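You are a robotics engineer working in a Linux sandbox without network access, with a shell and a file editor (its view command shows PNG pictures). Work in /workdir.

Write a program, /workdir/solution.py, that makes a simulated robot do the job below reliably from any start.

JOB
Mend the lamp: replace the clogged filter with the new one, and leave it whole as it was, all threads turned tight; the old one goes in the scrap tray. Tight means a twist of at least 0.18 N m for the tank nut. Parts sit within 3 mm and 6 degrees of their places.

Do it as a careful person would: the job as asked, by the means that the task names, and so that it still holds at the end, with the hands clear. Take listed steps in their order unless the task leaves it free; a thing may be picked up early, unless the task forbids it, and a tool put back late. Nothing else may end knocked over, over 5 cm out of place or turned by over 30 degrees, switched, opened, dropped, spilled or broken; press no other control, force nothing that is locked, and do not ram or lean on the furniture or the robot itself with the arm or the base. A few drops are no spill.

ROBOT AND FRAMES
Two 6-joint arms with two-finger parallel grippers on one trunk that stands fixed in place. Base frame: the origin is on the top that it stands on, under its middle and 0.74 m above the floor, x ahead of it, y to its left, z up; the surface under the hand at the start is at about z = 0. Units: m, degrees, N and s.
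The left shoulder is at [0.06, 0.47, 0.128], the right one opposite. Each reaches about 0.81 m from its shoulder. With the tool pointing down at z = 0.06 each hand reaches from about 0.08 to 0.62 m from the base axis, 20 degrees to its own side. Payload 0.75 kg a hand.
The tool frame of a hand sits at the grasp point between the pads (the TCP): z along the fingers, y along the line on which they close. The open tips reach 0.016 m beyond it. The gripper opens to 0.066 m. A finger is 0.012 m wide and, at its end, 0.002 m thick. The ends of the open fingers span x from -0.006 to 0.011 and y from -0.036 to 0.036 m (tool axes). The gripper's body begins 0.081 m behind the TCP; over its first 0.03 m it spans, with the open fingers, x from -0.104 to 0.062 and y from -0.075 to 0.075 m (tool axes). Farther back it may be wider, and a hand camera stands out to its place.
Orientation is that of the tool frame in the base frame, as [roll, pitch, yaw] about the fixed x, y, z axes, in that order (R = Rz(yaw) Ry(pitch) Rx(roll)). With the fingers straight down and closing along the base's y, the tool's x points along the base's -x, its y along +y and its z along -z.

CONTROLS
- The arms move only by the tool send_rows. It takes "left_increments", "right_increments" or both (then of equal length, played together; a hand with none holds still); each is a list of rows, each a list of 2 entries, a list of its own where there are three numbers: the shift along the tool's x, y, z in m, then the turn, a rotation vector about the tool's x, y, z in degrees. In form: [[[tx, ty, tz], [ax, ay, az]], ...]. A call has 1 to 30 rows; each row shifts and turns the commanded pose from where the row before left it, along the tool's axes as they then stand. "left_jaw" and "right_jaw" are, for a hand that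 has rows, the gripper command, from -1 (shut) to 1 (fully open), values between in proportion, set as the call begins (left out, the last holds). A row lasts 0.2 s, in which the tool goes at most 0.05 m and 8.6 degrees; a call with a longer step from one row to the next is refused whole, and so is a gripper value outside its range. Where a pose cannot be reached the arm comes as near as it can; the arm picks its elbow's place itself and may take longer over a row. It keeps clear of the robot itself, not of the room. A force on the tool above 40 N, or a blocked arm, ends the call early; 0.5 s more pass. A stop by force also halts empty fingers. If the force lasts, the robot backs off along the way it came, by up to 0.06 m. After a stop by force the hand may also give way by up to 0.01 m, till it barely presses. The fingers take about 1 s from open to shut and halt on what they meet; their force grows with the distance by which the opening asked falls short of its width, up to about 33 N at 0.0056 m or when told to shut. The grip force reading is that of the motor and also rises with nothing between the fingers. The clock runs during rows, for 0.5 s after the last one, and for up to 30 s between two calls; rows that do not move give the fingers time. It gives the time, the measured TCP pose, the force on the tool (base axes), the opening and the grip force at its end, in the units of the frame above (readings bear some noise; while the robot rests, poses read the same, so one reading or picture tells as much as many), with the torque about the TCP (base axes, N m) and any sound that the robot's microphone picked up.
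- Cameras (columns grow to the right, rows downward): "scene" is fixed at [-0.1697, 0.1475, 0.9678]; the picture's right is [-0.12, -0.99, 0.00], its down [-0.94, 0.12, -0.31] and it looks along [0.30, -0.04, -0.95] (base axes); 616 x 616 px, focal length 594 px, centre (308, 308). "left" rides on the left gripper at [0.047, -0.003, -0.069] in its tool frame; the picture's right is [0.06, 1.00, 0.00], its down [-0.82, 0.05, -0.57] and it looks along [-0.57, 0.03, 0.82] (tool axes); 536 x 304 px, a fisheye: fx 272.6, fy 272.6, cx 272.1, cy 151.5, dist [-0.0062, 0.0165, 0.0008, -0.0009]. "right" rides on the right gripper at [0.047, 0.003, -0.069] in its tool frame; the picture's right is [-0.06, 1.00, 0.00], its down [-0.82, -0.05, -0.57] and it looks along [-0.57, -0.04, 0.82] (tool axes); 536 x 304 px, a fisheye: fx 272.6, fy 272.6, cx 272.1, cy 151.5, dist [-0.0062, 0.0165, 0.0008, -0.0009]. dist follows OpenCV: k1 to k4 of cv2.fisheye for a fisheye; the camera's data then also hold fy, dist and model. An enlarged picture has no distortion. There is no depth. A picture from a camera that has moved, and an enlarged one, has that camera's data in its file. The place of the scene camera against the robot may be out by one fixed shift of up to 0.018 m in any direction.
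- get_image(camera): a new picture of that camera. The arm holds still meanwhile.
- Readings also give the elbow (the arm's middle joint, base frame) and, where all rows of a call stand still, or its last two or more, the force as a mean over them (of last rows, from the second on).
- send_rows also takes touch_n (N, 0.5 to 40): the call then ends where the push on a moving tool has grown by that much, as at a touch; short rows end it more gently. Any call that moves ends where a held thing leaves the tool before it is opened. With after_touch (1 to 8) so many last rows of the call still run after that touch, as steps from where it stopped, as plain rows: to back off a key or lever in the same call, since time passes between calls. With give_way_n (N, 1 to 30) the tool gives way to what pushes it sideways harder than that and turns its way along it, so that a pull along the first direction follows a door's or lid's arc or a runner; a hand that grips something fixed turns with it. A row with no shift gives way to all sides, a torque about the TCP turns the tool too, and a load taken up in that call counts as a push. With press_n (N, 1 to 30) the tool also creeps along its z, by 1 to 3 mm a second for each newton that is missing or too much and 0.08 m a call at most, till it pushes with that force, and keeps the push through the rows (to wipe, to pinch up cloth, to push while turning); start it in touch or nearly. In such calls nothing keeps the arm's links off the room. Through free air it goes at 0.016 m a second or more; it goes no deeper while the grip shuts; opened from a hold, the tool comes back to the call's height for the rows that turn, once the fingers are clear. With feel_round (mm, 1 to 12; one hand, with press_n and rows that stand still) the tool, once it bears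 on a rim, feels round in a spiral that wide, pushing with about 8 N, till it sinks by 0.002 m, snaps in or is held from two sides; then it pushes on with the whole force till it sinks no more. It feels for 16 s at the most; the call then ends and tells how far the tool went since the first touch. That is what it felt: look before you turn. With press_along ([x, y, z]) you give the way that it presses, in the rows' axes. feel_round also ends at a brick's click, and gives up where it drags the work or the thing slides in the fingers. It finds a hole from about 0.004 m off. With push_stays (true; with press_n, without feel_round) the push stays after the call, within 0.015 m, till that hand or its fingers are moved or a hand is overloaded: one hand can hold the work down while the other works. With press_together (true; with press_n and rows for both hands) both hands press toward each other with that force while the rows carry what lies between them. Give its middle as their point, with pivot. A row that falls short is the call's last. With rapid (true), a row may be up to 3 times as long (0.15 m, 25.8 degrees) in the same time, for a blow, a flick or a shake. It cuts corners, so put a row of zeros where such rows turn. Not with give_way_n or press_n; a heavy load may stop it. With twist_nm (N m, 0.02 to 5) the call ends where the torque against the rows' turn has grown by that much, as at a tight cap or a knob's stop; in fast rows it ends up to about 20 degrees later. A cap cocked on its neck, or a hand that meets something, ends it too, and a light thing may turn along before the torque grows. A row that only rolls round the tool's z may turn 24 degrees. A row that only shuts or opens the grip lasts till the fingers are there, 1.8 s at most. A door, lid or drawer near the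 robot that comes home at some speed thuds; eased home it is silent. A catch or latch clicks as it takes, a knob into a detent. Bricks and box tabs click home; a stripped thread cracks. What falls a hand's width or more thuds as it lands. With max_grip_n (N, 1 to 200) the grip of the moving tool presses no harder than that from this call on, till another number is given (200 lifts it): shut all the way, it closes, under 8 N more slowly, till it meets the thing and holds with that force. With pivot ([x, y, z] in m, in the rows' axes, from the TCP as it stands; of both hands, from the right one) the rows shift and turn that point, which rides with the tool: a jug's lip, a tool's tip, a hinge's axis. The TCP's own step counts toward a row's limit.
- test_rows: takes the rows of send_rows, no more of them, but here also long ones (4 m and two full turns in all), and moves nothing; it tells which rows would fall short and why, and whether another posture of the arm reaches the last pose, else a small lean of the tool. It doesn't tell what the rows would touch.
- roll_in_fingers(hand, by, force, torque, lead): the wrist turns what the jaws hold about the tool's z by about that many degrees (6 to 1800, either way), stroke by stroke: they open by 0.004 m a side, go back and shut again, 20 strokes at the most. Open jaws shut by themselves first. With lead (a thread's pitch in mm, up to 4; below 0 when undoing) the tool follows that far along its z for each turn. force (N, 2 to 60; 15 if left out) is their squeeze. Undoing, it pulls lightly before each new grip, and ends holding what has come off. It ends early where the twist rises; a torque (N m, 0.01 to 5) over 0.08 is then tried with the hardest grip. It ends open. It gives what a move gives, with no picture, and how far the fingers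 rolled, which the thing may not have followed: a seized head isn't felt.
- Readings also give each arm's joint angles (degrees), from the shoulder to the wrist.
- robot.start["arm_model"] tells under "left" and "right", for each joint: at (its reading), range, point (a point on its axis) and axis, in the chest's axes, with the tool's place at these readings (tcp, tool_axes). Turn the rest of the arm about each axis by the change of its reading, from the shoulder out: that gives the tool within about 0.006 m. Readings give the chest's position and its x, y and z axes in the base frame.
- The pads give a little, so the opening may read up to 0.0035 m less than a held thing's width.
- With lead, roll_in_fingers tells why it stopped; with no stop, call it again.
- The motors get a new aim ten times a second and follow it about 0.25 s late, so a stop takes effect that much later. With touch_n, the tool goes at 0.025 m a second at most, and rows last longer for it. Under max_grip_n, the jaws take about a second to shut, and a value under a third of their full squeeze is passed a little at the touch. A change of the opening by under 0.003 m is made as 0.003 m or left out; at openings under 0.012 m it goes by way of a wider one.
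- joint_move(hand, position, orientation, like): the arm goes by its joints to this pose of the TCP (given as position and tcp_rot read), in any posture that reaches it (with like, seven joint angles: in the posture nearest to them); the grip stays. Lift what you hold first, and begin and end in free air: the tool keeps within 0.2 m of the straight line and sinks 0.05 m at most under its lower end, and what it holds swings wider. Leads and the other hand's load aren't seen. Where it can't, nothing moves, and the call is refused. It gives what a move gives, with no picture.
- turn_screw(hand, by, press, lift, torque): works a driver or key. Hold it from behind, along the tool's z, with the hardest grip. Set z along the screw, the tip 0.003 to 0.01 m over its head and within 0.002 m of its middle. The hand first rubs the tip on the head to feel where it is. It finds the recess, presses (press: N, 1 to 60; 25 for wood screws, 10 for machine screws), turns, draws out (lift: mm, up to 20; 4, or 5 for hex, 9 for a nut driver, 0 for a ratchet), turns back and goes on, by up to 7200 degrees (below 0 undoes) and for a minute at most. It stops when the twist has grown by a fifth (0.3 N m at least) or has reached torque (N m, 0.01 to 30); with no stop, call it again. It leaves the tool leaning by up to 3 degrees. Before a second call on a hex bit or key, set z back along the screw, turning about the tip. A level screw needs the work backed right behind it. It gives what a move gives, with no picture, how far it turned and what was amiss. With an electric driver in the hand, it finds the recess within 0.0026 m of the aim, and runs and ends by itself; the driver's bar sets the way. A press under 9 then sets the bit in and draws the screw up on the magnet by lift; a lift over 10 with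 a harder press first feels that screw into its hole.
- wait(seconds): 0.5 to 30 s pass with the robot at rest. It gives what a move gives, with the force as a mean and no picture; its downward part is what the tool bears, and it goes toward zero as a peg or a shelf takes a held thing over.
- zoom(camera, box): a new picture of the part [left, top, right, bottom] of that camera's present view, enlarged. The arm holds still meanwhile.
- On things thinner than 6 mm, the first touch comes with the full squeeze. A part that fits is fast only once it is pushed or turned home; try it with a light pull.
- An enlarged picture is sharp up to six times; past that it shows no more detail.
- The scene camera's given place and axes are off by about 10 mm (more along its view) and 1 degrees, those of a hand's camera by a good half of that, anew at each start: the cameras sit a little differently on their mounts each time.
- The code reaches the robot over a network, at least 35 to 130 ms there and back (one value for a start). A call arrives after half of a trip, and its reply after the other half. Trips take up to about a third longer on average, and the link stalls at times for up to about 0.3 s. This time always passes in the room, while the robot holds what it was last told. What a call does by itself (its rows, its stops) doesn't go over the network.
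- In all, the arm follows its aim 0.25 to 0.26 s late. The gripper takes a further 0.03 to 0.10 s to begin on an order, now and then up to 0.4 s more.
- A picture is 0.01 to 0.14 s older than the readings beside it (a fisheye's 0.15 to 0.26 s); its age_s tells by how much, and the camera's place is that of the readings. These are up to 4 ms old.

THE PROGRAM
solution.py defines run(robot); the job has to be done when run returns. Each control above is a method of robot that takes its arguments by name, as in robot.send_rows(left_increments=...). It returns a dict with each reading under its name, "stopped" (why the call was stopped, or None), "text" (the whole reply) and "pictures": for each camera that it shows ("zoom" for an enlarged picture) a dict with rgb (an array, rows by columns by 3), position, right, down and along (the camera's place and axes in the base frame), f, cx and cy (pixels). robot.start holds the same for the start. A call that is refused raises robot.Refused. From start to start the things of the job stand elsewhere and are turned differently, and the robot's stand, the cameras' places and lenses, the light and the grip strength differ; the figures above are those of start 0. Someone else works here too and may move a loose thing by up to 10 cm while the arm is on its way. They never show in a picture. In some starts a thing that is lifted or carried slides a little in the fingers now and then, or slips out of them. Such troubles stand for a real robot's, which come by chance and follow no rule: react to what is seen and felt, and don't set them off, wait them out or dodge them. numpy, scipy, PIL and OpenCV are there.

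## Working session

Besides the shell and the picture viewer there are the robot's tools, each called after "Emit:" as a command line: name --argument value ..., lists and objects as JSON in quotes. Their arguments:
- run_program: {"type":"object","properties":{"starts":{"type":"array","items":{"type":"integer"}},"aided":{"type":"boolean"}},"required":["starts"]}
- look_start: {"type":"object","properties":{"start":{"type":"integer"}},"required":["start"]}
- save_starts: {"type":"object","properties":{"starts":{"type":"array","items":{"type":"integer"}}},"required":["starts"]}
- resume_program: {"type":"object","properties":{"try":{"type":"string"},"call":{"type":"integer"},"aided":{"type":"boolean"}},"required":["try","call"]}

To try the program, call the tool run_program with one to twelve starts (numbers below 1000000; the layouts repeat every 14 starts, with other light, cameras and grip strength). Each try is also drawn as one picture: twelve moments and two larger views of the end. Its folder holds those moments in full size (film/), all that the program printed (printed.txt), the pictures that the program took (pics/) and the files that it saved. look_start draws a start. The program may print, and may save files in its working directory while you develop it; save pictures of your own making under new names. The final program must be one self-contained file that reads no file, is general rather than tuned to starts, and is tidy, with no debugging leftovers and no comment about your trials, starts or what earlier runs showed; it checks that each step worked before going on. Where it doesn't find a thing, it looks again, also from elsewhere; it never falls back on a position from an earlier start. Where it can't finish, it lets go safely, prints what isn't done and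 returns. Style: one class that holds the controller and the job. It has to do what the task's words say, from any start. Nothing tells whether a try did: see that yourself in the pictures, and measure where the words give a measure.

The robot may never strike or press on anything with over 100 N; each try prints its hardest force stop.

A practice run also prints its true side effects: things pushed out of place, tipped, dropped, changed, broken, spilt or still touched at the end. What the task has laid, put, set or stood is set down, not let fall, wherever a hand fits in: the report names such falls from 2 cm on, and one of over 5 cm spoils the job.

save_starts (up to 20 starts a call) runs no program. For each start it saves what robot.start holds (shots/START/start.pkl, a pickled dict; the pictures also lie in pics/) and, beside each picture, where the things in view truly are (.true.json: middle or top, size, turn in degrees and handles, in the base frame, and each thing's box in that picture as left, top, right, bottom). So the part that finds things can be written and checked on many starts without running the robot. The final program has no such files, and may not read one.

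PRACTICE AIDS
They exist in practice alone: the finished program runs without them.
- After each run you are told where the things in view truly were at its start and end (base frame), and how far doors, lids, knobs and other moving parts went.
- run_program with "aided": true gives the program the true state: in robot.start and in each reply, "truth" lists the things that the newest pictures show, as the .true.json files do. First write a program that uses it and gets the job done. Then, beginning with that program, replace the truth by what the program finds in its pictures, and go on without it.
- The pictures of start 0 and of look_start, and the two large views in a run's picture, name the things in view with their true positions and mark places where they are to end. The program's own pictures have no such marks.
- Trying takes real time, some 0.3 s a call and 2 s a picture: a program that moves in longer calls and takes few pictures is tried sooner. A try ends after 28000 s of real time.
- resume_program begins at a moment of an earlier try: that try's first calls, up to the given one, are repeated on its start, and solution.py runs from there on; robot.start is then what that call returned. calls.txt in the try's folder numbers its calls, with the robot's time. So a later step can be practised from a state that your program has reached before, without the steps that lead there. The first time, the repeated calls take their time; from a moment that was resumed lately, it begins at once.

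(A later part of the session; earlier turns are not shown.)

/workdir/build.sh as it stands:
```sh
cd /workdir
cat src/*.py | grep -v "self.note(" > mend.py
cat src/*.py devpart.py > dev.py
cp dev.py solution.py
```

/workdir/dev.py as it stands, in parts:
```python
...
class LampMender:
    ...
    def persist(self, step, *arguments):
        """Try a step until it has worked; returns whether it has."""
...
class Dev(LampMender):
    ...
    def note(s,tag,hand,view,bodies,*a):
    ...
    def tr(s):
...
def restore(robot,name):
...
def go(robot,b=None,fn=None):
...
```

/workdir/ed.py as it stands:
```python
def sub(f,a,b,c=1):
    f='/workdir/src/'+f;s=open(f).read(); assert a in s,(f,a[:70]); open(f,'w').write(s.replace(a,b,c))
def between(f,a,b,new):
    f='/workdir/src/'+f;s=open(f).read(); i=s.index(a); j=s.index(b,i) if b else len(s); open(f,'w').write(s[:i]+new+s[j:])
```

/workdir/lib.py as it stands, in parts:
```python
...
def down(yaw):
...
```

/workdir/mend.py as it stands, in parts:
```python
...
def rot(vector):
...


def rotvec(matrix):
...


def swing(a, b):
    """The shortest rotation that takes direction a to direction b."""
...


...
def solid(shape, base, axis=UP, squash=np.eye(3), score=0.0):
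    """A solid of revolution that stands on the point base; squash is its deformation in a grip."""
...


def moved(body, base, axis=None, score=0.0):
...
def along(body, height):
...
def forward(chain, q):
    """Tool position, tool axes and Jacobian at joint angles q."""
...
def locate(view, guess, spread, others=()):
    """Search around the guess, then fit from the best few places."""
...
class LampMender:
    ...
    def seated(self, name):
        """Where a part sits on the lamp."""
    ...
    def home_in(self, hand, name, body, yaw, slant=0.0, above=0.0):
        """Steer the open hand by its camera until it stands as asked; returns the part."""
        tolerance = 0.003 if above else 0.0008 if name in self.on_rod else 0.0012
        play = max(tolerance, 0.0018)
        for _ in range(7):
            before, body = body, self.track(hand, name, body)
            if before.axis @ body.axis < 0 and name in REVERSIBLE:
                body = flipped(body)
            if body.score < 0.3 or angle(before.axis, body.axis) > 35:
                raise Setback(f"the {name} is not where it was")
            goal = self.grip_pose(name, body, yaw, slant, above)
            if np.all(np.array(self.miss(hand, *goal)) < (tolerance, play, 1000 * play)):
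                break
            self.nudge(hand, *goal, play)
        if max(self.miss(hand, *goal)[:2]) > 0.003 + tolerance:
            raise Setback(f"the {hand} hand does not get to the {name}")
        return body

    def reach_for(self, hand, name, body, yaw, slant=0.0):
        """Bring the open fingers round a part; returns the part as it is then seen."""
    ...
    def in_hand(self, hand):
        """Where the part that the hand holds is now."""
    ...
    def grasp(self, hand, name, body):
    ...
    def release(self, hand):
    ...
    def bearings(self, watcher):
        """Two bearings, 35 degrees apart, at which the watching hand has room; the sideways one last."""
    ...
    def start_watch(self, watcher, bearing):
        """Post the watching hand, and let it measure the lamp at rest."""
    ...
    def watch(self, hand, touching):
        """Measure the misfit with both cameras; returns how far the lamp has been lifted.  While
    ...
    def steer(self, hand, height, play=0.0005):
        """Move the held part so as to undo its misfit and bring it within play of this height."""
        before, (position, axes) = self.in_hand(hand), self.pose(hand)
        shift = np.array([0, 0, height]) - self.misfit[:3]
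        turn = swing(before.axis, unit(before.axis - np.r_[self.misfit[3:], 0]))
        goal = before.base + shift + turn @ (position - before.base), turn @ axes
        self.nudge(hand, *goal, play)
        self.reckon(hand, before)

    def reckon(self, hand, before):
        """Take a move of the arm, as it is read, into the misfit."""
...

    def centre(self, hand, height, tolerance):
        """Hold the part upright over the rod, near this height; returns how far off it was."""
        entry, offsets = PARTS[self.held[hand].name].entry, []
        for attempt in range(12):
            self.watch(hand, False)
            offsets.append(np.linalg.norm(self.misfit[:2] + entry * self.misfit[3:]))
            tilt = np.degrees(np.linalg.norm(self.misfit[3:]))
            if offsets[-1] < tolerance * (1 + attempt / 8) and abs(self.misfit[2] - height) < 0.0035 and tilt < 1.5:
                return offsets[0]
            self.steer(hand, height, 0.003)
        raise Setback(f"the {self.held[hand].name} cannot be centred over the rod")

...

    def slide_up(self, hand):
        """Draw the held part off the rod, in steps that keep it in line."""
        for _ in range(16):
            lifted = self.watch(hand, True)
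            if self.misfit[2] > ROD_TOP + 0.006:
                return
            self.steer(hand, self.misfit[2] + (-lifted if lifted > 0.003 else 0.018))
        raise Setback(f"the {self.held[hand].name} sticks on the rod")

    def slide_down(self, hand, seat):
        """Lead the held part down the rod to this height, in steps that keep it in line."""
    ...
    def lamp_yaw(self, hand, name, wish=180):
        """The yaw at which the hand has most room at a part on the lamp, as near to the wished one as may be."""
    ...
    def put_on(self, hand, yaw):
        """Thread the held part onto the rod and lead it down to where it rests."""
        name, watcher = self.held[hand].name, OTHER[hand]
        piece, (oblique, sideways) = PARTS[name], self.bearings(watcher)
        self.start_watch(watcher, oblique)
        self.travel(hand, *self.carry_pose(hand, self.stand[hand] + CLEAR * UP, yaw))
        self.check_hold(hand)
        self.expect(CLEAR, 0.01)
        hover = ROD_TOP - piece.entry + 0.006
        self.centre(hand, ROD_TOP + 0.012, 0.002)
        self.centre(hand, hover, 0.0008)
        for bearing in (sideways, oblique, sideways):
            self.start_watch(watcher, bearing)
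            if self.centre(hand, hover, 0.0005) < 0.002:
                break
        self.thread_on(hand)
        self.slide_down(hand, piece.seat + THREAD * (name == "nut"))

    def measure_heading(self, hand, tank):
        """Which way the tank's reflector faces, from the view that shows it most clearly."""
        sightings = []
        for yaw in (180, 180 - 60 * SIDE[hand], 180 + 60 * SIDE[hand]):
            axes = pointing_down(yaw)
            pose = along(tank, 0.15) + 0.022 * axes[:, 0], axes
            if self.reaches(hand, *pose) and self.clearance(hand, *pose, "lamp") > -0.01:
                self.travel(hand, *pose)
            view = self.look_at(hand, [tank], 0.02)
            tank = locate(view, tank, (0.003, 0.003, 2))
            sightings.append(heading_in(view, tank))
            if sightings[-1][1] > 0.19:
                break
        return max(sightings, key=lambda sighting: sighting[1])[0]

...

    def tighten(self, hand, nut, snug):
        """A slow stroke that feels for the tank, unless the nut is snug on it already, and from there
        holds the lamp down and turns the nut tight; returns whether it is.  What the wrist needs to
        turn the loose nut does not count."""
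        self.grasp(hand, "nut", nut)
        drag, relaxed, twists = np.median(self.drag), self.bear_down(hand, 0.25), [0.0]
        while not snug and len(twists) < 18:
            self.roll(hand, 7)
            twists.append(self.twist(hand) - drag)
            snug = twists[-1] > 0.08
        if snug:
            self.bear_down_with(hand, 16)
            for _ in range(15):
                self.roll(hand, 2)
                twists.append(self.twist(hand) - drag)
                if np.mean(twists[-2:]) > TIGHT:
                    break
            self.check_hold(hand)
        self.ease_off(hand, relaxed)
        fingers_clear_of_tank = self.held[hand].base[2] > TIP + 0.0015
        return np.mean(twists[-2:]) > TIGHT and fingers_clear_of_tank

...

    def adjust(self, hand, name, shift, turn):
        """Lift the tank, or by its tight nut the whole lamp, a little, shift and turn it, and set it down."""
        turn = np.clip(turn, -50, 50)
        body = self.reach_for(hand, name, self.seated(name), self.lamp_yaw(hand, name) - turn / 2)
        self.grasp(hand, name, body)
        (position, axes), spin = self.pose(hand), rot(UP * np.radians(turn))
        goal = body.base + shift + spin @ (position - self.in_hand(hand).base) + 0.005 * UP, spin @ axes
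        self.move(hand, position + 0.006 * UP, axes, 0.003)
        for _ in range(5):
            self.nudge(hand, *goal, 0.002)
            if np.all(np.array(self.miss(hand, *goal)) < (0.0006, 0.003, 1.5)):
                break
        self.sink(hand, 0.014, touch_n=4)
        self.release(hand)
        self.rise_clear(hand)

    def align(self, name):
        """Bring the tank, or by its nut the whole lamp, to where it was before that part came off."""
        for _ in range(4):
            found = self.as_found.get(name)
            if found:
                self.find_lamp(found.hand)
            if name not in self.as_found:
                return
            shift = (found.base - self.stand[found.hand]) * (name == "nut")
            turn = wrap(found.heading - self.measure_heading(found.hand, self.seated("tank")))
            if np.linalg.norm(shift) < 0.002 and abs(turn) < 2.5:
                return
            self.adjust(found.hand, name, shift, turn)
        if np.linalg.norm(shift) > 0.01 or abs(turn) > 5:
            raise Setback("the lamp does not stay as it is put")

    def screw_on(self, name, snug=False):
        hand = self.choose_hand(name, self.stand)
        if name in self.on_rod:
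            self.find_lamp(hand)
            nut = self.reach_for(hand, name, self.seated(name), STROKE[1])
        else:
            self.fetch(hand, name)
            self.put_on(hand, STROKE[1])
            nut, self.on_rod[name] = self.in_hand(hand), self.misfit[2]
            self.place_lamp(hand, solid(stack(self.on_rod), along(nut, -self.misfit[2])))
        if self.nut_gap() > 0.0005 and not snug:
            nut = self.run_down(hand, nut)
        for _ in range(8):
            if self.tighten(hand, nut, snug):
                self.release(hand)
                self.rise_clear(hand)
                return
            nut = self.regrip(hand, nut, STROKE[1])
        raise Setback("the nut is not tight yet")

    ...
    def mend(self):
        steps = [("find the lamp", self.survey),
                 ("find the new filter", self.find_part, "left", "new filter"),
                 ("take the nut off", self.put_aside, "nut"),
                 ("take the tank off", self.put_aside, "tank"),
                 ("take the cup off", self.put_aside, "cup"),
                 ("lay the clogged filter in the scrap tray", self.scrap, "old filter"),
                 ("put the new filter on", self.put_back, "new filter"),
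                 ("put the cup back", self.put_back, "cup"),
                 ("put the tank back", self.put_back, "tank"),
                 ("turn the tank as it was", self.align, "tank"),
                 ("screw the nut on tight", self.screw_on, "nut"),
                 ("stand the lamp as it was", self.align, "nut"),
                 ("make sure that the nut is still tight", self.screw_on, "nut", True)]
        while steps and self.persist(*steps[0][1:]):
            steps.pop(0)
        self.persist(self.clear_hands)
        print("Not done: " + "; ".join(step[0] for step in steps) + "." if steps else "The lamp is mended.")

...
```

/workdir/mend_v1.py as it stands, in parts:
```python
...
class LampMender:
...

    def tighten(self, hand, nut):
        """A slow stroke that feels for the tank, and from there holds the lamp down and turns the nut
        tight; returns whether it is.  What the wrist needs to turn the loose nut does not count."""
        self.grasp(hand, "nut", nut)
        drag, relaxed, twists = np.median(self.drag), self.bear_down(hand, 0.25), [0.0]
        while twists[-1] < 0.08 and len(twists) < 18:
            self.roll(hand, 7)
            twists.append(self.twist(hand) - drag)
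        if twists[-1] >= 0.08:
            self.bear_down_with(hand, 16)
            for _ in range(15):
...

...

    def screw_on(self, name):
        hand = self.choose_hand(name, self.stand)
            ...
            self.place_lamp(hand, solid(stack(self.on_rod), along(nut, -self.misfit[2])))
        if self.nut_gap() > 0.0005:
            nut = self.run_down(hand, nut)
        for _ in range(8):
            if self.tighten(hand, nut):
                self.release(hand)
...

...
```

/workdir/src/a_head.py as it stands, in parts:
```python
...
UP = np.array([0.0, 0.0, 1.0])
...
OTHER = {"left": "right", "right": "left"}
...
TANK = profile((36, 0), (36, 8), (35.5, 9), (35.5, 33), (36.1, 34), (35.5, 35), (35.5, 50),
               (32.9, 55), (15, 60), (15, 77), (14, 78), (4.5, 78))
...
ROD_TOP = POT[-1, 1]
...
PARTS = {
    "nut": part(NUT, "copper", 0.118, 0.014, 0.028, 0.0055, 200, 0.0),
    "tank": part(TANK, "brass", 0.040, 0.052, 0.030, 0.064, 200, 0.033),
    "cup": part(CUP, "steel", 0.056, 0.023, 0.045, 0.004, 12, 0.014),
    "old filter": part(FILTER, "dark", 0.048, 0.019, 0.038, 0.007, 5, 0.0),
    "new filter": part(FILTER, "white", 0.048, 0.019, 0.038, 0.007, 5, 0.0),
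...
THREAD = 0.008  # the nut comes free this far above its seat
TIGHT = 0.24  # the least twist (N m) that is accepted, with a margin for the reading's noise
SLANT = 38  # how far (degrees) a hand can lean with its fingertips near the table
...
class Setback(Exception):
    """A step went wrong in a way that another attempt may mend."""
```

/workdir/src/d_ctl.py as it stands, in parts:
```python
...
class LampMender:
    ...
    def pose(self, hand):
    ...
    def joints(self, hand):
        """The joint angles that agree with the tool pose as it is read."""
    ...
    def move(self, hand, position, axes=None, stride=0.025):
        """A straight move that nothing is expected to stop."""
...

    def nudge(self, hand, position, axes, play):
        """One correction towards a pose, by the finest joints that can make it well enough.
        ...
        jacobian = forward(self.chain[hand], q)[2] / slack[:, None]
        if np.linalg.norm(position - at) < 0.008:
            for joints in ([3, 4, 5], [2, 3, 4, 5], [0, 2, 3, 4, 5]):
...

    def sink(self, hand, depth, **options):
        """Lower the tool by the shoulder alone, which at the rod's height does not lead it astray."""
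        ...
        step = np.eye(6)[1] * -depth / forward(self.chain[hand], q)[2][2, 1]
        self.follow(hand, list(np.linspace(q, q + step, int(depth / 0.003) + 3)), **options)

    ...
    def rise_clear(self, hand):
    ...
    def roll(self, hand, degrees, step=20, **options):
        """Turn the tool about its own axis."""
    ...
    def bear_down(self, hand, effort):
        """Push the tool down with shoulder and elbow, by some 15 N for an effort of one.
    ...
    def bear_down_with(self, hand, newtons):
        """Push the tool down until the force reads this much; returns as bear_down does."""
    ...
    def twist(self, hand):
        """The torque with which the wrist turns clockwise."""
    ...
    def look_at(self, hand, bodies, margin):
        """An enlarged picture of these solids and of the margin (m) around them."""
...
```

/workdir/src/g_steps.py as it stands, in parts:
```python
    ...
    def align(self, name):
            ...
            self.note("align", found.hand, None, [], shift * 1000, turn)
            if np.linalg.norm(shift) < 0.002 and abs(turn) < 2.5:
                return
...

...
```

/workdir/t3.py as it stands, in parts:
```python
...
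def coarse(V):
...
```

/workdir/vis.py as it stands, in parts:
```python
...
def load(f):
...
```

```bash
cd /workdir && cp mend.py mend_v2.py && cp dev.py dev_v2.py && cat > e1.py <<'E'
from ed import *
between('d_ctl.py','    def nudge(','        if np.linalg.norm(position - at) < 0.008:','''    def nudge(self, hand, position, axes, play, beyond=0.0):
        """One correction towards a pose, by the finest joints that can make it well enough for the
        point so far beyond the TCP.  The height may stay off by play, since the shoulder's friction
        makes small steps coarse."""
        (at, turn), q = self.pose(hand), self.joints(hand)
        lever = np.eye(6)
        lever[:3, 3:] = np.cross(turn[:, 2] * beyond, np.eye(3))
        lever /= np.r_[0.0002, 0.0002, play, np.radians([1.1, 1.1, 1.1])][:, None]
        error = lever @ np.r_[position - at, rotvec(axes @ turn.T)]
        jacobian = lever @ forward(self.chain[hand], q)[2]
''')
sub('d_ctl.py','def sink(self, hand, depth, **options):','def sink(self, hand, depth):')
sub('d_ctl.py','int(depth / 0.003) + 3)), **options)','int(depth / 0.003) + 3)))')
sub('f_hold.py','''        before, (position, axes) = self.in_hand(hand), self.pose(hand)
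        shift = np.array([0, 0, height])''','''        load, before, (position, axes) = self.held[hand], self.in_hand(hand), self.pose(hand)
        shift = np.array([0, 0, height])''')
sub('f_hold.py','''        self.nudge(hand, *goal, play)
        self.reckon(hand, before)''','''        self.nudge(hand, *goal, play, load.base[2] - PARTS[load.name].entry)
        self.reckon(hand, before)''')
between('f_hold.py','    def centre(','    def slide_up(','''    def off_centre(self, hand):
        """How far the mouth of the held part's bore is beside the rod."""
        return np.linalg.norm(self.misfit[:2] + PARTS[self.held[hand].name].entry * self.misfit[3:])

    def centre(self, hand, height, tolerance):
        """Hold the part upright over the rod, near this height; returns how far off it was."""
        offsets = []
        for attempt in range(12):
            self.watch(hand, False)
            offsets.append(self.off_centre(hand))
            tilt = np.degrees(np.linalg.norm(self.misfit[3:]))
            if offsets[-1] < tolerance * (1 + attempt / 8) and abs(self.misfit[2] - height) < 0.0035 and tilt < 1.5:
                return offsets[0]
            self.steer(hand, height, 0.003)
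        raise Setback(f"the {self.held[hand].name} cannot be centred over the rod")

    def thread_on(self, hand, mouth):
        """Lower the centred part past the height where it meets the rod; returns whether the rod
        has gone into its bore."""
        for _ in range(3):
            before = self.in_hand(hand)
            self.sink(hand, self.misfit[2] - mouth + 0.0035)
            self.reckon(hand, before)
            self.watch(hand, True)
            if self.misfit[2] < mouth - 0.0016:
                return True
            if self.off_centre(hand) > 0.0015:
                break
        self.steer(hand, mouth + 0.008)
        return False

''')
between('f_hold.py','        hover = ROD_TOP - piece.entry + 0.006','    def measure_heading','''        mouth = ROD_TOP - piece.entry
        self.centre(hand, ROD_TOP + 0.012, 0.002)
        self.centre(hand, mouth + 0.006, 0.0008)
        for bearing in (sideways, oblique) * 3:
            self.start_watch(watcher, bearing)
            if self.centre(hand, mouth + 0.006, 0.0005) < 0.002 and self.thread_on(hand, mouth):
                self.slide_down(hand, piece.seat + THREAD * (name == "nut"))
                return
        raise Setback(f"the {name} does not go onto the rod")

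''')
between('f_hold.py','    def tighten(','            self.bear_down_with(hand, 16)','''    def tighten(self, hand, nut):
        """A slow stroke that feels for the tank, and from there holds the lamp down and turns the nut
        tight; returns whether it is.  What the wrist needs to turn the loose nut does not count."""
        self.grasp(hand, "nut", nut)
        drag, relaxed, twists = np.median(self.drag), self.bear_down(hand, 0.25), [0.0]
        while twists[-1] < SNUG and len(twists) < 18:
            self.roll(hand, 7)
            twists.append(self.twist(hand) - drag)
        if twists[-1] >= SNUG:
''')
sub('a_head.py','TIGHT = 0.24','SNUG = 0.08  # the twist (N m) that tells that the nut has met the tank\nTIGHT = 0.24')
sub('a_head.py','the least twist (N m) that is accepted','the least twist that is accepted')
between('g_steps.py','    def adjust(','    def align(','''    def adjust(self, hand, name, shift, turn):
        """Lift the tank, or by its tight nut the whole lamp, a little, turn and shift it, and set it down."""
        watcher, turn = OTHER[hand], np.clip(turn, -50, 50)
        self.start_watch(watcher, self.bearings(watcher)[-1])
        body = self.rest if name == "nut" else solid(TANK, along(self.rest, PARTS[name].seat), self.rest.axis)
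        goal, beyond = body.base + shift, body.shape[-1, 1] + 0.005
        self.grasp(hand, name, self.reach_for(hand, name, self.seated(name), self.lamp_yaw(hand, name) - turn / 2))
        (position, axes), pivot, spin = self.pose(hand), self.in_hand(hand).base, rot(UP * np.radians(turn))
        self.move(hand, position + 0.006 * UP, axes, 0.003)
        self.move(hand, pivot + spin @ (position - pivot) + 0.006 * UP, spin @ axes)
        for attempt in range(14):
            body = locate(self.look_at(watcher, [body], 0.02), body, (0.005, 0.005, 2))
            if body.score < 0.25:
                raise Setback("the lamp is not to be seen from the side")
            error, (position, axes) = goal - body.base, self.pose(hand)
            self.note("adjust", hand, None, [], body.score, error * 1000, np.degrees(body.axis - self.rest.axis)[:2])
            if np.linalg.norm(error[:2]) > 0.001 and attempt < 11:
                step, righting = error + 0.004 * UP, swing(body.axis, self.rest.axis)
                base = position + beyond * axes[:, 2]
                self.nudge(hand, base + step + righting @ (position - base), righting @ axes, 0.0025, beyond)
                body = moved(body, body.base + step, self.rest.axis)
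            elif error[2] < -0.0008:
                self.sink(hand, 0.001 - error[2])
            else:
                break
        self.release(hand)
        self.rise_clear(hand)

''')
sub('g_steps.py','def screw_on(self, name, snug=False):','def screw_on(self, name):')
sub('g_steps.py',' > 0.0005 and not snug:',' > 0.0005:')
sub('g_steps.py','self.tighten(hand, nut, snug)','self.tighten(hand, nut)')
sub('g_steps.py','''self.align, "nut"),
                 ("make sure that the nut is still tight", self.screw_on, "nut", True)]''','''self.align, "nut")]''')
E
python3 e1.py && sh build.sh && python3 lint.py && python3 - <<'E'
import numpy as np
v=np.array([0,0,-.1]);w=np.array([.01,.02,0])
print(np.cross(v,np.eye(3))@w, np.cross(w,v))
E
```

```text
undefined set()
undefined attrs set()
unused set()
long []
[-0.002  0.001  0.   ] [-0.002  0.001  0.   ]
```

```bash
cd /workdir && cp t_main.py t_fault.py && ls runs/039_start1{20,22,24,31,39}/snap_*on_tight.pkl && cat > t_res.py <<'E'

import glob
def auto_restore(robot,pattern):
    t=robot.start['t'];best=None
    for f in glob.glob(pattern):
        d=f.rsplit('/',1)[0];n=int(f.rsplit('/',1)[1].split('_')[1])
        tt=float(open(d+'/calls.txt').read().split('\n')[n-1].split()[1])
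        if best is None or abs(tt-t)<best[0]: best=(abs(tt-t),f)
    print('restore',best);return restore(robot,best[1])
E
cat > t_main.py <<'E'
def run(robot):
    b=auto_restore(robot,'/workdir/runs/039_*/snap_*on_tight.pkl')
    def f():
        print(b.tr());b.persist(b.align,'nut');b.persist(b.clear_hands);print(b.tr())
    go(robot,b,f)
E
cat dev.py t_res.py t_main.py > solution.py
```

```text
runs/039_start120/snap_1136_on_tight.pkl
runs/039_start122/snap_1263_on_tight.pkl
runs/039_start124/snap_1092_on_tight.pkl
runs/039_start131/snap_1254_on_tight.pkl
runs/039_start139/snap_1243_on_tight.pkl
```

Emit:
resume_program --try "039_start131" --call 1254 --aided true

```text
start 131: the program ran to its end; ended at 1484 s after 64 calls; force stops 0; side effects: none; picture: runs/040_start131/film.png
truly, at the start (base frame, m): carbide pot middle [0.156, -0.057, 0.064], turned -87.0 degrees; filter middle [0.013, 0.145, 0.021], turned 134.0 degrees; water tank middle [0.151, -0.057, 0.079], turned -87.0 degrees; tank nut middle [0.156, -0.057, 0.125], turned -87.0 degrees; scrap tray top [0.246, 0.193, 0.004], turned -89.0 degrees; carbide lamp leaflet middle [0.328, -0.187, 0.133], turned -88.0 degrees; scrap tray middle [0.246, 0.193, 0.011], turned -89.0 degrees; carbide lamp parts board middle [0.06, -0.242, 0.005], turned -86.0 degrees; carbide lamp parts board middle [0.017, 0.2, 0.005], turned -86.0 degrees
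truly, at the end (base frame, m): carbide pot middle [0.158, -0.056, 0.064], turned -87.0 degrees; water tank middle [0.152, -0.056, 0.079], turned -87.0 degrees; tank nut middle [0.158, -0.056, 0.125], turned 151.0 degrees; clogged filter middle [0.246, 0.192, 0.015], turned -83.0 degrees; scrap tray top [0.246, 0.193, 0.004], turned -89.0 degrees; carbide lamp parts board middle [0.06, -0.241, 0.005], turned -86.0 degrees; carbide lamp parts board middle [0.017, 0.2, 0.005], turned -86.0 degrees; carbide lamp leaflet middle [0.328, -0.187, 0.133], turned -88.0 degrees; scrap tray middle [0.246, 0.193, 0.011], turned -89.0 degrees
restore (0.0, '/workdir/runs/039_start131/snap_1254_on_tight.pkl')
```

```bash
cd /workdir; ls runs | tail -3; grep -vE "miss|track" runs/040_start131/log.txt | cut -c1-200
```

```text
039_start133
039_start139
040_start131
cart 151 -61 64 y-86 t0; watk 146 -61 79 y-86 t0; tant 151 -61 125 y152 t0; clor 246 192 15 y-83 t0;
1261 n364 recognise r | 0.41 [153.9 -70.8   2.2] t[ 0.5 -0.1] lamp 0.95
1264 n365 heading r | 0.49 [154.9 -71.4  42. ] t[ 0.3 -0. ] | 0.00 [119.1 -73.9  73.3] t[-57.2  -3.9] 183.94 0.34
1264 align r p [133.6 -71.4 192.4] F [-0.3 -0.4 -7.5] Tz 0.03 w 44.5 g 0 [5.9 3.8 0. ] -0.76 2.75 times; it has
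1268 n366 recognise l | 0.63 [133.1 -57.1  -5. ] t[1.9 2. ] lamp 1.0
1295 adjust r p [155.2 -70.  141.8] F [ -0.5   0.5 -13. ] Tz 0.01 w 27.0 g 33 0.59 [ 5.6  3.  -2.6] [-0.3 -0.1] 2.48 times; it has
1298 adjust r p [159.8 -68.  142.3] F [ -1.4  -2.4 -12.7] Tz 0.00 w 27.0 g 33 0.6 [ 1.2 -0.6 -3.2] [-0.1 -1. ] 2.44 times; it has
1301 adjust r p [161.4 -68.3 142.6] F [ -1.   -1.6 -15.8] Tz -0.04 w 27.0 g 33 0.6 [-0.9  0.1 -3.2] [-0.4 -0.9] 2.44 times; it has
1304 adjust r p [162.  -67.  138.8] F [ -4.5 -14.1  -7.9] Tz -0.03 w 27.0 g 33 0.61 [-0.9  0.3  0.6] [-0.2 -0.3] 2.43 times; it has
1311 n374 recognise r | 0.41 [161.1 -66.6   1.8] t[ 0.2 -0.1] lamp 0.95
1314 n375 heading r | 0.49 [161.2 -66.9  42.1] t[ 0.3 -0.1] | 0.00 [125.4 -68.9  73.4] t[-57.2  -3.2] 183.2 0.29
1314 align r p [138.7 -66.6 189.5] F [ -2.5 -13.1  -5.9] Tz 0.03 w 44.0 g 0 [-1.2 -0.3  0. ] -0.02 2.75 times; it has
cart 158 -56 64 y-87 t0; watk 152 -56 79 y-87 t0; tant 158 -56 125 y151 t0; clor 246 192 15 y-83 t0;
```

```bash
cd /workdir && cat > e1.py <<'E'
from ed import *
sub('g_steps.py','if np.linalg.norm(error[:2]) > 0.001 and attempt < 11:','if np.linalg.norm(error[:2]) > (0.0006 if lifted else 0.001) and attempt < 11:')
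sub('g_steps.py','elif error[2] < -0.0008:','elif lifted:')
sub('g_steps.py','''            self.note("adjust"''','''            lifted = error[2] < -0.0008
            self.note("adjust"''')
sub('g_steps.py','np.linalg.norm(shift) < 0.002 and','np.linalg.norm(shift) < 0.0015 and')
E
python3 e1.py && sh build.sh && python3 lint.py
```

```text
undefined set()
undefined attrs set()
unused set()
long []
```

Emit:
run_program --starts '[118,119,126,127,128,129,130,132,137,138]'

```text
start 118: the program ran to its end; ended at 1531 s after 1356 calls; force stops 0; side effects: none; picture: runs/041_start118/film.png
truly, at the start (base frame, m): carbide pot middle [0.199, -0.015, 0.064], turned -84.0 degrees; filter middle [0.079, 0.167, 0.021], turned 167.0 degrees; water tank middle [0.194, -0.016, 0.079], turned -84.0 degrees; tank nut middle [0.199, -0.015, 0.125], turned -84.0 degrees; scrap tray top [0.285, 0.246, 0.004], turned -96.0 degrees; carbide lamp leaflet middle [0.404, -0.136, 0.133], turned -97.0 degrees; scrap tray middle [0.285, 0.246, 0.011], turned -96.0 degrees; carbide lamp parts board middle [0.1, -0.213, 0.005], turned -102.0 degrees; carbide lamp parts board middle [0.064, 0.215, 0.005], turned -100.0 degrees
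truly, at the end (base frame, m): carbide pot middle [0.2, -0.014, 0.064], turned -86.0 degrees; filter middle [0.2, -0.015, 0.059], turned -108.0 degrees; water tank middle [0.195, -0.015, 0.079], turned -84.0 degrees; tank nut middle [0.2, -0.014, 0.125], turned 58.0 degrees; clogged filter middle [0.284, 0.243, 0.015], turned -177.0 degrees; scrap tray top [0.286, 0.246, 0.004], turned -96.0 degrees; carbide lamp parts board middle [0.064, 0.215, 0.005], turned -100.0 degrees; carbide lamp parts board middle [0.1, -0.213, 0.005], turned -102.0 degrees; scrap tray middle [0.286, 0.246, 0.011], turned -96.0 degrees; carbide lamp leaflet middle [0.404, -0.136, 0.133], turned -97.0 degrees
The lamp is mended.

start 119: the program ran to its end; ended at 894 s after 746 calls; force stops 6, the hardest at 49 N; side effects: none; picture: runs/041_start119/film.png
truly, at the start (base frame, m): carbide pot middle [0.189, -0.047, 0.064], turned -95.0 degrees; filter middle [0.038, 0.173, 0.021], turned -8.0 degrees; water tank middle [0.183, -0.047, 0.079], turned -95.0 degrees; tank nut middle [0.189, -0.047, 0.125], turned -95.0 degrees; scrap tray top [0.314, 0.174, 0.004], turned -81.0 degrees; carbide lamp leaflet middle [0.437, -0.142, 0.133], turned -85.0 degrees; scrap tray middle [0.314, 0.174, 0.011], turned -81.0 degrees; carbide lamp parts board middle [0.136, -0.229, 0.005], turned -85.0 degrees; carbide lamp parts board middle [0.065, 0.231, 0.005], turned -110.0 degrees
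truly, at the end (base frame, m): carbide pot middle [0.186, -0.047, 0.064], turned -92.0 degrees; filter middle [0.186, -0.047, 0.059], turned -98.0 degrees; filter cup middle [0.113, 0.067, 0.008], turned 0.0 degrees; water tank middle [0.076, -0.231, 0.049], turned -2.0 degrees; tank nut middle [0.149, -0.299, 0.017], turned -17.0 degrees; clogged filter middle [0.314, 0.179, 0.015], turned 8.0 degrees; scrap tray top [0.314, 0.174, 0.004], turned -81.0 degrees; carbide lamp parts board middle [0.136, -0.229, 0.005], turned -85.0 degrees; carbide lamp parts board middle [0.066, 0.231, 0.005], turned -110.0 degrees; scrap tray middle [0.314, 0.174, 0.011], turned -81.0 degrees; carbide lamp leaflet middle [0.437, -0.142, 0.133], turned -85.0 degrees
Setback: the left arm was stopped: stopped in row 2 (left hand): the force on the tool passed its limit at 46 N (the readings are from after the stop); the comm
Setback: the left arm was stopped: stopped in row 2 (left hand): the force on the tool passed its limit at 40 N (the readings are from after the stop); the comm
Setback: the left arm was stopped: stopped in row 2 (left hand): the force on the tool passed its limit at 40 N (the readings are from after the stop); the comm
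Setback: the left arm was stopped: stopped in row 2 (left hand): the force on the tool passed its limit at 49 N (the readings are from after the stop); the comm
Setback: the left arm was stopped: stopped in row 2 (left hand): the force on the tool passed its limit at 42 N (the readings are from after the stop); the comm
Setback: the left arm was stopped: stopped in row 2 (left hand): the force on the tool passed its limit at 40 N (the readings are from after the stop); the comm
Not done: put the cup back; put the tank back; turn the tank as it was; screw the nut on tight; stand the lamp as it was.

start 126: the program ran to its end; ended at 1360 s after 1278 calls; force stops 0; side effects: none; picture: runs/041_start126/film.png
truly, at the start (base frame, m): carbide pot middle [0.166, -0.025, 0.064], turned -160.0 degrees; filter middle [0.009, 0.206, 0.021], turned -47.0 degrees; water tank middle [0.164, -0.02, 0.079], turned -160.0 degrees; tank nut middle [0.166, -0.025, 0.125], turned -160.0 degrees; scrap tray top [0.317, 0.166, 0.004], turned -103.0 degrees; carbide lamp leaflet middle [0.424, -0.16, 0.133], turned -83.0 degrees; scrap tray middle [0.317, 0.166, 0.011], turned -103.0 degrees; carbide lamp parts board middle [0.076, 0.23, 0.005], turned -83.0 degrees; carbide lamp parts board middle [0.134, -0.235, 0.005], turned -99.0 degrees
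truly, at the end (base frame, m): carbide pot middle [0.167, -0.026, 0.064], turned -160.0 degrees; water tank middle [0.165, -0.02, 0.079], turned -159.0 degrees; tank nut middle [0.167, -0.026, 0.125], turned -149.0 degrees; clogged filter middle [0.309, 0.162, 0.015], turned -96.0 degrees; scrap tray top [0.317, 0.166, 0.004], turned -103.0 degrees; carbide lamp parts board middle [0.076, 0.23, 0.005], turned -83.0 degrees; carbide lamp parts board middle [0.134, -0.235, 0.005], turned -99.0 degrees; scrap tray middle [0.317, 0.166, 0.011], turned -103.0 degrees; carbide lamp leaflet middle [0.424, -0.16, 0.133], turned -83.0 degrees
The lamp is mended.

start 127: the program ran to its end; ended at 1413 s after 1234 calls; force stops 0; side effects: none; picture: runs/041_start127/film.png
truly, at the start (base frame, m): carbide pot middle [0.172, -0.031, 0.064], turned -85.0 degrees; filter middle [0.145, 0.126, 0.019], turned -49.0 degrees; water tank middle [0.166, -0.031, 0.079], turned -85.0 degrees; tank nut middle [0.172, -0.031, 0.125], turned -85.0 degrees; scrap tray top [0.321, 0.165, 0.004], turned -101.0 degrees; carbide lamp leaflet middle [0.394, -0.153, 0.133], turned -79.0 degrees; scrap tray middle [0.321, 0.165, 0.011], turned -101.0 degrees; carbide lamp parts board middle [0.099, 0.245, 0.005], turned -93.0 degrees; carbide lamp parts board middle [0.098, -0.254, 0.005], turned -101.0 degrees
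truly, at the end (base frame, m): carbide pot middle [0.171, -0.029, 0.064], turned -87.0 degrees; filter middle [0.171, -0.029, 0.059], turned -52.0 degrees; water tank middle [0.166, -0.03, 0.079], turned -86.0 degrees; tank nut middle [0.171, -0.029, 0.125], turned -82.0 degrees; clogged filter middle [0.32, 0.162, 0.015], turned 5.0 degrees; scrap tray top [0.321, 0.165, 0.004], turned -101.0 degrees; carbide lamp parts board middle [0.099, 0.245, 0.005], turned -93.0 degrees; carbide lamp parts board middle [0.098, -0.254, 0.005], turned -101.0 degrees; carbide lamp leaflet middle [0.394, -0.153, 0.133], turned -79.0 degrees; scrap tray middle [0.321, 0.165, 0.011], turned -101.0 degrees
The lamp is mended.

start 128: the program ran to its end; ended at 1687 s after 1472 calls; force stops 0; side effects: none; picture: runs/041_start128/film.png
truly, at the start (base frame, m): carbide pot middle [0.171, 0.02, 0.064], turned -95.0 degrees; filter middle [0.085, 0.22, 0.021], turned -28.0 degrees; water tank middle [0.166, 0.02, 0.079], turned -95.0 degrees; tank nut middle [0.171, 0.02, 0.125], turned -95.0 degrees; scrap tray top [0.301, 0.19, 0.004], turned -79.0 degrees; scrap tray middle [0.301, 0.19, 0.011], turned -79.0 degrees; carbide lamp parts board middle [0.066, 0.231, 0.005], turned -70.0 degrees; carbide lamp leaflet middle [0.429, -0.185, 0.133], turned -92.0 degrees
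truly, at the end (base frame, m): carbide pot middle [0.172, 0.021, 0.064], turned -97.0 degrees; filter middle [0.172, 0.021, 0.059], turned 42.0 degrees; water tank middle [0.167, 0.022, 0.079], turned -95.0 degrees; tank nut middle [0.172, 0.021, 0.125], turned 36.0 degrees; clogged filter middle [-0.01, 0.255, 0.021], turned -165.0 degrees; scrap tray top [0.301, 0.19, 0.004], turned -79.0 degrees; carbide lamp parts board middle [0.066, 0.231, 0.005], turned -70.0 degrees; carbide lamp parts board middle [0.046, -0.203, 0.005], turned -86.0 degrees; scrap tray middle [0.301, 0.19, 0.011], turned -79.0 degrees; carbide lamp leaflet middle [0.429, -0.185, 0.133], turned -92.0 degrees
The lamp is mended.

start 129: the program ran to its end; ended at 1317 s after 1180 calls; force stops 0; side effects: none; picture: runs/041_start129/film.png
truly, at the start (base frame, m): carbide pot middle [0.136, 0.006, 0.064], turned -82.0 degrees; filter middle [0.092, 0.194, 0.021], turned -60.0 degrees; water tank middle [0.131, 0.005, 0.079], turned -82.0 degrees; tank nut middle [0.136, 0.006, 0.125], turned -82.0 degrees; scrap tray top [0.319, 0.258, 0.004], turned -82.0 degrees; carbide lamp leaflet middle [0.424, -0.09, 0.133], turned -83.0 degrees; scrap tray middle [0.319, 0.258, 0.011], turned -82.0 degrees; carbide lamp parts board middle [0.095, -0.187, 0.005], turned -85.0 degrees; carbide lamp parts board middle [0.101, 0.226, 0.005], turned -98.0 degrees
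truly, at the end (base frame, m): carbide pot middle [0.136, 0.005, 0.064], turned -81.0 degrees; filter middle [0.136, 0.005, 0.059], turned -60.0 degrees; water tank middle [0.131, 0.004, 0.079], turned -82.0 degrees; tank nut middle [0.136, 0.005, 0.125], turned 62.0 degrees; clogged filter middle [0.315, 0.254, 0.015], turned -73.0 degrees; scrap tray top [0.319, 0.258, 0.004], turned -82.0 degrees; carbide lamp parts board middle [0.101, 0.226, 0.005], turned -98.0 degrees; carbide lamp parts board middle [0.095, -0.187, 0.005], turned -85.0 degrees; scrap tray middle [0.319, 0.258, 0.011], turned -82.0 degrees; carbide lamp leaflet middle [0.424, -0.09, 0.133], turned -83.0 degrees
The lamp is mended.

start 130: the program ran to its end; ended at 1396 s after 1225 calls; force stops 0; side effects: none; picture: runs/041_start130/film.png
truly, at the start (base frame, m): carbide pot middle [0.169, 0.006, 0.064], turned -22.0 degrees; filter middle [0.053, 0.131, 0.018], turned 35.0 degrees; water tank middle [0.167, 0.001, 0.079], turned -22.0 degrees; tank nut middle [0.169, 0.006, 0.125], turned -22.0 degrees; scrap tray top [0.32, 0.18, 0.004], turned -104.0 degrees; carbide lamp leaflet middle [0.369, -0.144, 0.133], turned -93.0 degrees; scrap tray middle [0.32, 0.18, 0.011], turned -104.0 degrees; carbide lamp parts board middle [0.085, 0.25, 0.005], turned -90.0 degrees; carbide lamp parts board middle [0.092, -0.25, 0.005], turned -91.0 degrees
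truly, at the end (base frame, m): carbide pot middle [0.168, 0.005, 0.064], turned -21.0 degrees; water tank middle [0.166, 0.0, 0.079], turned -22.0 degrees; tank nut middle [0.168, 0.005, 0.125], turned 4.0 degrees; clogged filter middle [0.314, 0.179, 0.015], turned 37.0 degrees; scrap tray top [0.32, 0.18, 0.004], turned -104.0 degrees; carbide lamp parts board middle [0.085, 0.25, 0.005], turned -90.0 degrees; carbide lamp parts board middle [0.092, -0.25, 0.005], turned -91.0 degrees; carbide lamp leaflet middle [0.369, -0.144, 0.133], turned -93.0 degrees; scrap tray middle [0.32, 0.18, 0.011], turned -104.0 degrees
The lamp is mended.

start 132: the program ran to its end; ended at 1397 s after 1228 calls; force stops 0; side effects: none; picture: runs/041_start132/film.png
truly, at the start (base frame, m): carbide pot middle [0.199, -0.015, 0.064], turned -84.0 degrees; filter middle [0.079, 0.167, 0.021], turned 167.0 degrees; water tank middle [0.194, -0.016, 0.079], turned -84.0 degrees; tank nut middle [0.199, -0.015, 0.125], turned -84.0 degrees; scrap tray top [0.286, 0.246, 0.004], turned -96.0 degrees; carbide lamp leaflet middle [0.404, -0.136, 0.133], turned -97.0 degrees; scrap tray middle [0.286, 0.246, 0.011], turned -96.0 degrees; carbide lamp parts board middle [0.064, 0.215, 0.005], turned -100.0 degrees; carbide lamp parts board middle [0.1, -0.213, 0.005], turned -102.0 degrees
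truly, at the end (base frame, m): carbide pot middle [0.2, -0.015, 0.064], turned -85.0 degrees; filter middle [0.2, -0.015, 0.059], turned -107.0 degrees; water tank middle [0.194, -0.016, 0.079], turned -84.0 degrees; tank nut middle [0.2, -0.015, 0.125], turned 60.0 degrees; clogged filter middle [0.284, 0.244, 0.015], turned 2.0 degrees; scrap tray top [0.286, 0.246, 0.004], turned -96.0 degrees; carbide lamp parts board middle [0.064, 0.215, 0.005], turned -100.0 degrees; carbide lamp parts board middle [0.1, -0.213, 0.005], turned -102.0 degrees; scrap tray middle [0.286, 0.246, 0.011], turned -96.0 degrees; carbide lamp leaflet middle [0.404, -0.136, 0.133], turned -97.0 degrees
The lamp is mended.

start 137: the program ran to its end; ended at 1334 s after 1204 calls; force stops 0; side effects: none; picture: runs/041_start137/film.png
truly, at the start (base frame, m): carbide pot middle [0.115, -0.058, 0.064], turned -102.0 degrees; filter middle [0.148, 0.139, 0.021], turned -145.0 degrees; water tank middle [0.11, -0.057, 0.079], turned -102.0 degrees; tank nut middle [0.115, -0.058, 0.125], turned -102.0 degrees; scrap tray top [0.349, 0.203, 0.004], turned -119.0 degrees; carbide lamp leaflet middle [0.488, -0.143, 0.133], turned -83.0 degrees; scrap tray middle [0.349, 0.203, 0.011], turned -119.0 degrees; carbide lamp parts board middle [0.196, -0.254, 0.005], turned -98.0 degrees; carbide lamp parts board middle [0.107, 0.21, 0.005], turned -89.0 degrees
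truly, at the end (base frame, m): carbide pot middle [0.114, -0.059, 0.064], turned -103.0 degrees; filter middle [0.114, -0.059, 0.059], turned -139.0 degrees; water tank middle [0.109, -0.058, 0.079], turned -102.0 degrees; tank nut middle [0.114, -0.059, 0.125], turned 33.0 degrees; clogged filter middle [0.347, 0.204, 0.015], turned -131.0 degrees; scrap tray top [0.349, 0.203, 0.004], turned -119.0 degrees; carbide lamp parts board middle [0.107, 0.21, 0.005], turned -89.0 degrees; carbide lamp parts board middle [0.196, -0.254, 0.005], turned -98.0 degrees; scrap tray middle [0.349, 0.203, 0.011], turned -119.0 degrees; carbide lamp leaflet middle [0.488, -0.143, 0.133], turned -83.0 degrees
Setback: the nut is not where it was.
Setback: the nut is not where it was.
Setback: the nut is not where it was.
The lamp is mended.

start 138: the program ran to its end; ended at 2737 s after 1134 calls; force stops 0; side effects: cb nut on the floor; picture: runs/041_start138/film.png
truly, at the start (base frame, m): carbide pot middle [0.189, -0.022, 0.064], turned -71.0 degrees; filter middle [0.115, 0.136, 0.021], turned 35.0 degrees; water tank middle [0.184, -0.024, 0.079], turned -71.0 degrees; tank nut middle [0.189, -0.022, 0.125], turned -71.0 degrees; scrap tray top [0.296, 0.231, 0.004], turned -102.0 degrees; carbide lamp leaflet middle [0.431, -0.157, 0.133], turned -96.0 degrees; scrap tray middle [0.296, 0.231, 0.011], turned -102.0 degrees; carbide lamp parts board middle [0.072, 0.208, 0.005], turned -83.0 degrees; carbide lamp parts board middle [0.13, -0.249, 0.005], turned -85.0 degrees
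truly, at the end (base frame, m): carbide pot middle [0.186, -0.024, 0.064], turned -67.0 degrees; filter middle [0.115, 0.136, 0.021], turned 35.0 degrees; water tank middle [0.18, -0.027, 0.079], turned -67.0 degrees; scrap tray top [0.296, 0.231, 0.004], turned -102.0 degrees; carbide lamp parts board middle [0.13, -0.249, 0.005], turned -85.0 degrees; carbide lamp parts board middle [0.072, 0.208, 0.005], turned -83.0 degrees; scrap tray middle [0.296, 0.231, 0.011], turned -102.0 degrees; carbide lamp leaflet middle [0.431, -0.157, 0.133], turned -96.0 degrees
Setback: the nut slipped out of the fingers.
Setback: the nut is not to be seen.
Setback: the nut is not to be seen.
Setback: the nut is not where it was.
Setback: the nut is not to be seen.
Setback: the nut is not to be seen.
Not done: take the nut off; take the tank off; take the cup off; lay the clogged filter in the scrap tray; put the new filter on; put the cup back; put the tank
```

```bash
cd /workdir && echo == 138; grep -n -B22 -A30 -m1 "Setback" runs/041_start138/log.txt | cut -c1-170; echo == 119;  grep -n -B14 -A22 -m1 "Setback" runs/041_start119/log.txt | cut -c1-200
```

```text
== 138
107-272 stroke r p [191.3 -30.  151.8] F [-1.4 -3.   6.6] Tz -0.06 w 26.4 g 33 124.17 -0.06 
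108-277 n49 track r | 0.56 [190.5 -30.4   4.4] t[ 0.2 -0. ] | 0.72 [191.2 -30.5 129. ] t[ 0.3 -0. ]
109-   miss [-0.2 -0.  -1.2] 0.91
110-280 stroke r p [191.3 -29.8 151.7] F [ 1.8  8.8 13.3] Tz -0.04 w 26.4 g 33 124.6 -0.04 
111-283 n50 hold r | 0.76 [191.5 -30.3 129.4] t[-0.6 -0.1] [ 0.1 -0.3  0.4]
112-283 n51 w 0.48 0.76 [  0.2   0.1 125. ] [-0.7 -0.1]
113-284 n52 w 0.60 0.56 [ -0.2   0.4 125.5] [-0.9 -0.3]
114-284   M [ -0.1  -0.2 125.4] [-0.8 -0.2] [-3.2 -1.7  0.3] Fz -0 
115-287 n53 hold r | 0.78 [191.3 -30.9 131.4] t[-0.6  0.1] [-0.  0. -0.]
116-287 n54 w 0.48 0.78 [  0.2  -0.7 127.1] [-0.6  0.1]
117-288 n55 w 0.60 0.52 [ -0.6  -0.1 127.6] [-0.7 -0.2]
118-288   M [ -0.4  -0.9 127.5] [-0.7 -0.1] [-3.2 -1.6  0.3] Fz -8 
119-289 n56 hold r | 0.78 [191.3 -30.9 131.4] t[-0.6  0. ] [ 0.  0. -0.]
120-289 n57 w 0.48 0.78 [  0.2  -0.7 127.1] [-0.6  0.1]
121-290 n58 w 0.60 0.50 [ -0.5  -0.2 127.6] [-0.8 -0.3]
122-290   M [ -0.4  -0.9 127.5] [-0.7 -0.1] [-3.1 -1.7  0.3] Fz -8 
123-293 n59 hold r | 0.75 [191.6 -30.  147.4] t[0.3 0.6] [ 0.   0.1 -0.1]
124-293 n60 w 0.49 0.75 [  0.5   0.6 142.9] [0.3 0.6]
125-294 n61 w 0.61 0.53 [ -0.1   1.4 143.5] [ 0.1 -0.2]
126-294   M [  0.1   0.2 143.5] [0.1 0.3] [-3.2 -1.8  0.3] Fz -6 
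127-295 n62 hold r | 0.69 [191.5 -30.  147.5] t[0.3 0.6] [-0.  -0.1  0.1]
128-296 TEXT heard: thud; stopped in row 5 (right hand): the held thing left the tool; the commanded pose is now the measured one
129:Setback: the nut slipped out of the fingers.
130-296 RECOVER  [('left', array([161.4, 144.4, 136.1])), ('right', array([140.9, -86.8, 174.2]))]
131-297 TEXT heard: thud
132-304 n63 recognise r | 0.46 [190.7 -30.6   4.7] t[0.  0.1] lamp 0.95
133-307 n64 recognise r | 0.18 [ 125.1 -106.4   10.2] t[0.1 0.1] nut 0.0
134-309 n65 recognise r | 0.29 [289.6 314.7  -5.8] t[-0. -0.] nut 0.99
135-310 n66 recognise r | 0.28 [258.   15.6  13.4] t[-31.9  47.6] nut 0.34
136-311 n67 recognise r | 0.43 [291.9 309.    0.6] t[ 5.5 26.1] nut 1.0
137-312 n68 recognise r | 0.31 [234.2 -58.8  12.7] t[-11.2  56.2] nut 0.53
138-313 n69 recognise r | 0.22 [ 198.9 -132.1   49.2] t[  3.6 -57.1] nut 0.76
139-314 n70 recognise r | 0.38 [266.9 279.2   1.7] t[56.4 -9.7] nut 0.93
140-315 n71 recognise r | 0.16 [  92.8 -165.3  -17.3] t[0.  0.1] nut 0.76
141-318 n72 recognise r | 0.40 [295.4 304.4  -2.7] t[ 6.8 33.1] nut 1.0
142-322 n73 recognise r | 0.16 [ 231.7 -141.5  -12.6] t[ 0. -0.] nut 0.7
143-323 n74 recognise r | 0.57 [  24.3 -183.7   58.1] t[-56.8  -6.1] nut 0.39
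144-324 n75 recognise r | 0.43 [  39.  -347.7   17.4] t[-56.9  -5.9] nut 0.85
145-325 n76 recognise r | 0.14 [ 252.3 -334.4  -14.5] t[ 0.1 -0. ] nut 0.97
146-326 n77 recognise r | 0.44 [  26.2 -237.7   -3. ] t[-56.9  -6.1] nut 0.32
147-327 n78 recognise r | 0.48 [  30.2 -274.9   -2.4] t[-56.9  -6. ] nut 0.33
148-328 n79 recognise r | 0.51 [  32.6 -299.9   -6.5] t[-56.9  -6. ] nut 0.57
149-329 n80 recognise r | 0.45 [  24.7 -216.8    8.6] t[-56.9  -6.1] nut 0.33
150-332 n81 recognise r | 0.27 [  20.4 -164.    55.1] t[  5.9 -56.9] nut 0.87
151-335 n82 recognise r | 0.21 [  18.7 -293.7  -18.7] t[ 49.2 -29.3] nut 0.17
152-338 n83 recognise r | 0.13 [  39.4 -254.4  -30.6] t[-0.1 -0. ] nut 0.57
153-341 n84 recognise r | 0.17 [  27.2 -198.9    1.3] t[ 0. -0.] nut 0.57
154-344 n85 recognise r | 0.14 [  30.3 -224.6   -1.2] t[-0.  0.] nut 0.51
155-347 n86 recognise r | 0.28 [  42.9 -358.6    6.5] t[-57.   -2.6] nut 0.54
156-352 n87 recognise l | 0.18 [ 84.9 295.8  21.2] t[-27.5  50.3] nut 0.98
157-353 n88 recognise l | 0.24 [262.9 181.3 -14.6] t[ 0.1 -0.1] nut 1.0
158-354 n89 recognise l | 0.26 [331.  163.8  -8. ] t[ 0.1 -0. ] nut 0.95
159-355 n90 recognise l | 0.25 [173.5 129.6  21.5] t[57.1  5.2] nut 0.8
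== 119
294-601 n169 sits r | 0.60 [182.5 -48.2  -4.8] t[0.4 0.6] | 0.68 [182.9 -47.3  43.3] t[0.4 0.3] 48.12 0.52
295-601 DONE put the new filter on 
296-606 n170 recognise l | 0.68 [114.7  70.2   2.8] t[-0.   0.1] cup 0.93
297-610 n171 track l | 0.74 [113.9  68.3   3. ] t[0.  0.1]
298-   miss [ 1.6 -2.9 -2.6] 0.28
299-613 n172 track l | 0.70 [113.8  68.4   3.1] t[-0.1  0.2]
300-   miss [-1.  -0.7 -0.3] 0.71
301-616 n173 track l | 0.77 [113.7  68.2   3.3] t[-0.   0.1]
302-   miss [-0.8  0.7 -6.6] 0.31
303-619 n174 track l | 0.77 [113.6  68.2   3.3] t[-0.   0.2]
304-   miss [-0.8  1.  -6.8] 0.62
305-622 n175 track l | 0.77 [113.6  68.2   3.3] t[-0.   0.1]
306-   miss [-0.8  1.1 -6.9] 0.76
307-623 TEXT stops so far: 1, the hardest at 46 N; stopped in row 2 (left hand): the force on the tool passed its limit at 46 N (the readings are from after the stop); the commanded pose is now the me
308:Setback: the left arm was stopped: stopped in row 2 (left hand): the force on the tool passed its limit at 46 N (the readings are from after the stop); the commanded pose is now the measured one.
309-623 RECOVER  [('left', array([116.8,  67.3,  30.2])), ('right', array([ 118.2, -239.9,  240. ]))]
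310-624 TEXT stops so far: 1, the hardest at 46 N
311-625 TEXT stops so far: 1, the hardest at 46 N
312-626 TEXT stops so far: 1, the hardest at 46 N
313-627 TEXT stops so far: 1, the hardest at 46 N
314-628 TEXT stops so far: 1, the hardest at 46 N
315-630 n176 recognise r | 0.69 [187.8 -44.3   0.3] t[-0.  0.] lamp 0.64
316-631 TEXT stops so far: 1, the hardest at 46 N
317-632 TEXT stops so far: 1, the hardest at 46 N
318-634 n177 recognise l | 0.66 [114.4  70.1   3.1] t[-0.   0.1] cup 0.9
319-635 TEXT stops so far: 1, the hardest at 46 N
320-636 TEXT stops so far: 1, the hardest at 46 N
321-638 n178 track l | 0.76 [113.9  68.2   3.1] t[-0.   0.1]
322-   miss [-2.5 -0.  -1.7] 0.25
323-639 TEXT stops so far: 2, the hardest at 46 N; stopped in row 2 (left hand): the force on the tool passed its limit at 40 N (the readings are from after the stop); the commanded pose is now the me
324-Setback: the left arm was stopped: stopped in row 2 (left hand): the force on the tool passed its limit at 40 N (the readings are from after the stop); the commanded pose is now the measured one.
325-639 RECOVER  [('left', array([116.5,  67.8,  29.9])), ('right', array([ 123.1, -237.2,  242.5]))]
326-640 TEXT stops so far: 2, the hardest at 46 N
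327-641 TEXT stops so far: 2, the hardest at 46 N
328-642 TEXT stops so far: 2, the hardest at 46 N
329-643 TEXT stops so far: 2, the hardest at 46 N
330-644 TEXT stops so far: 2, the hardest at 46 N
```

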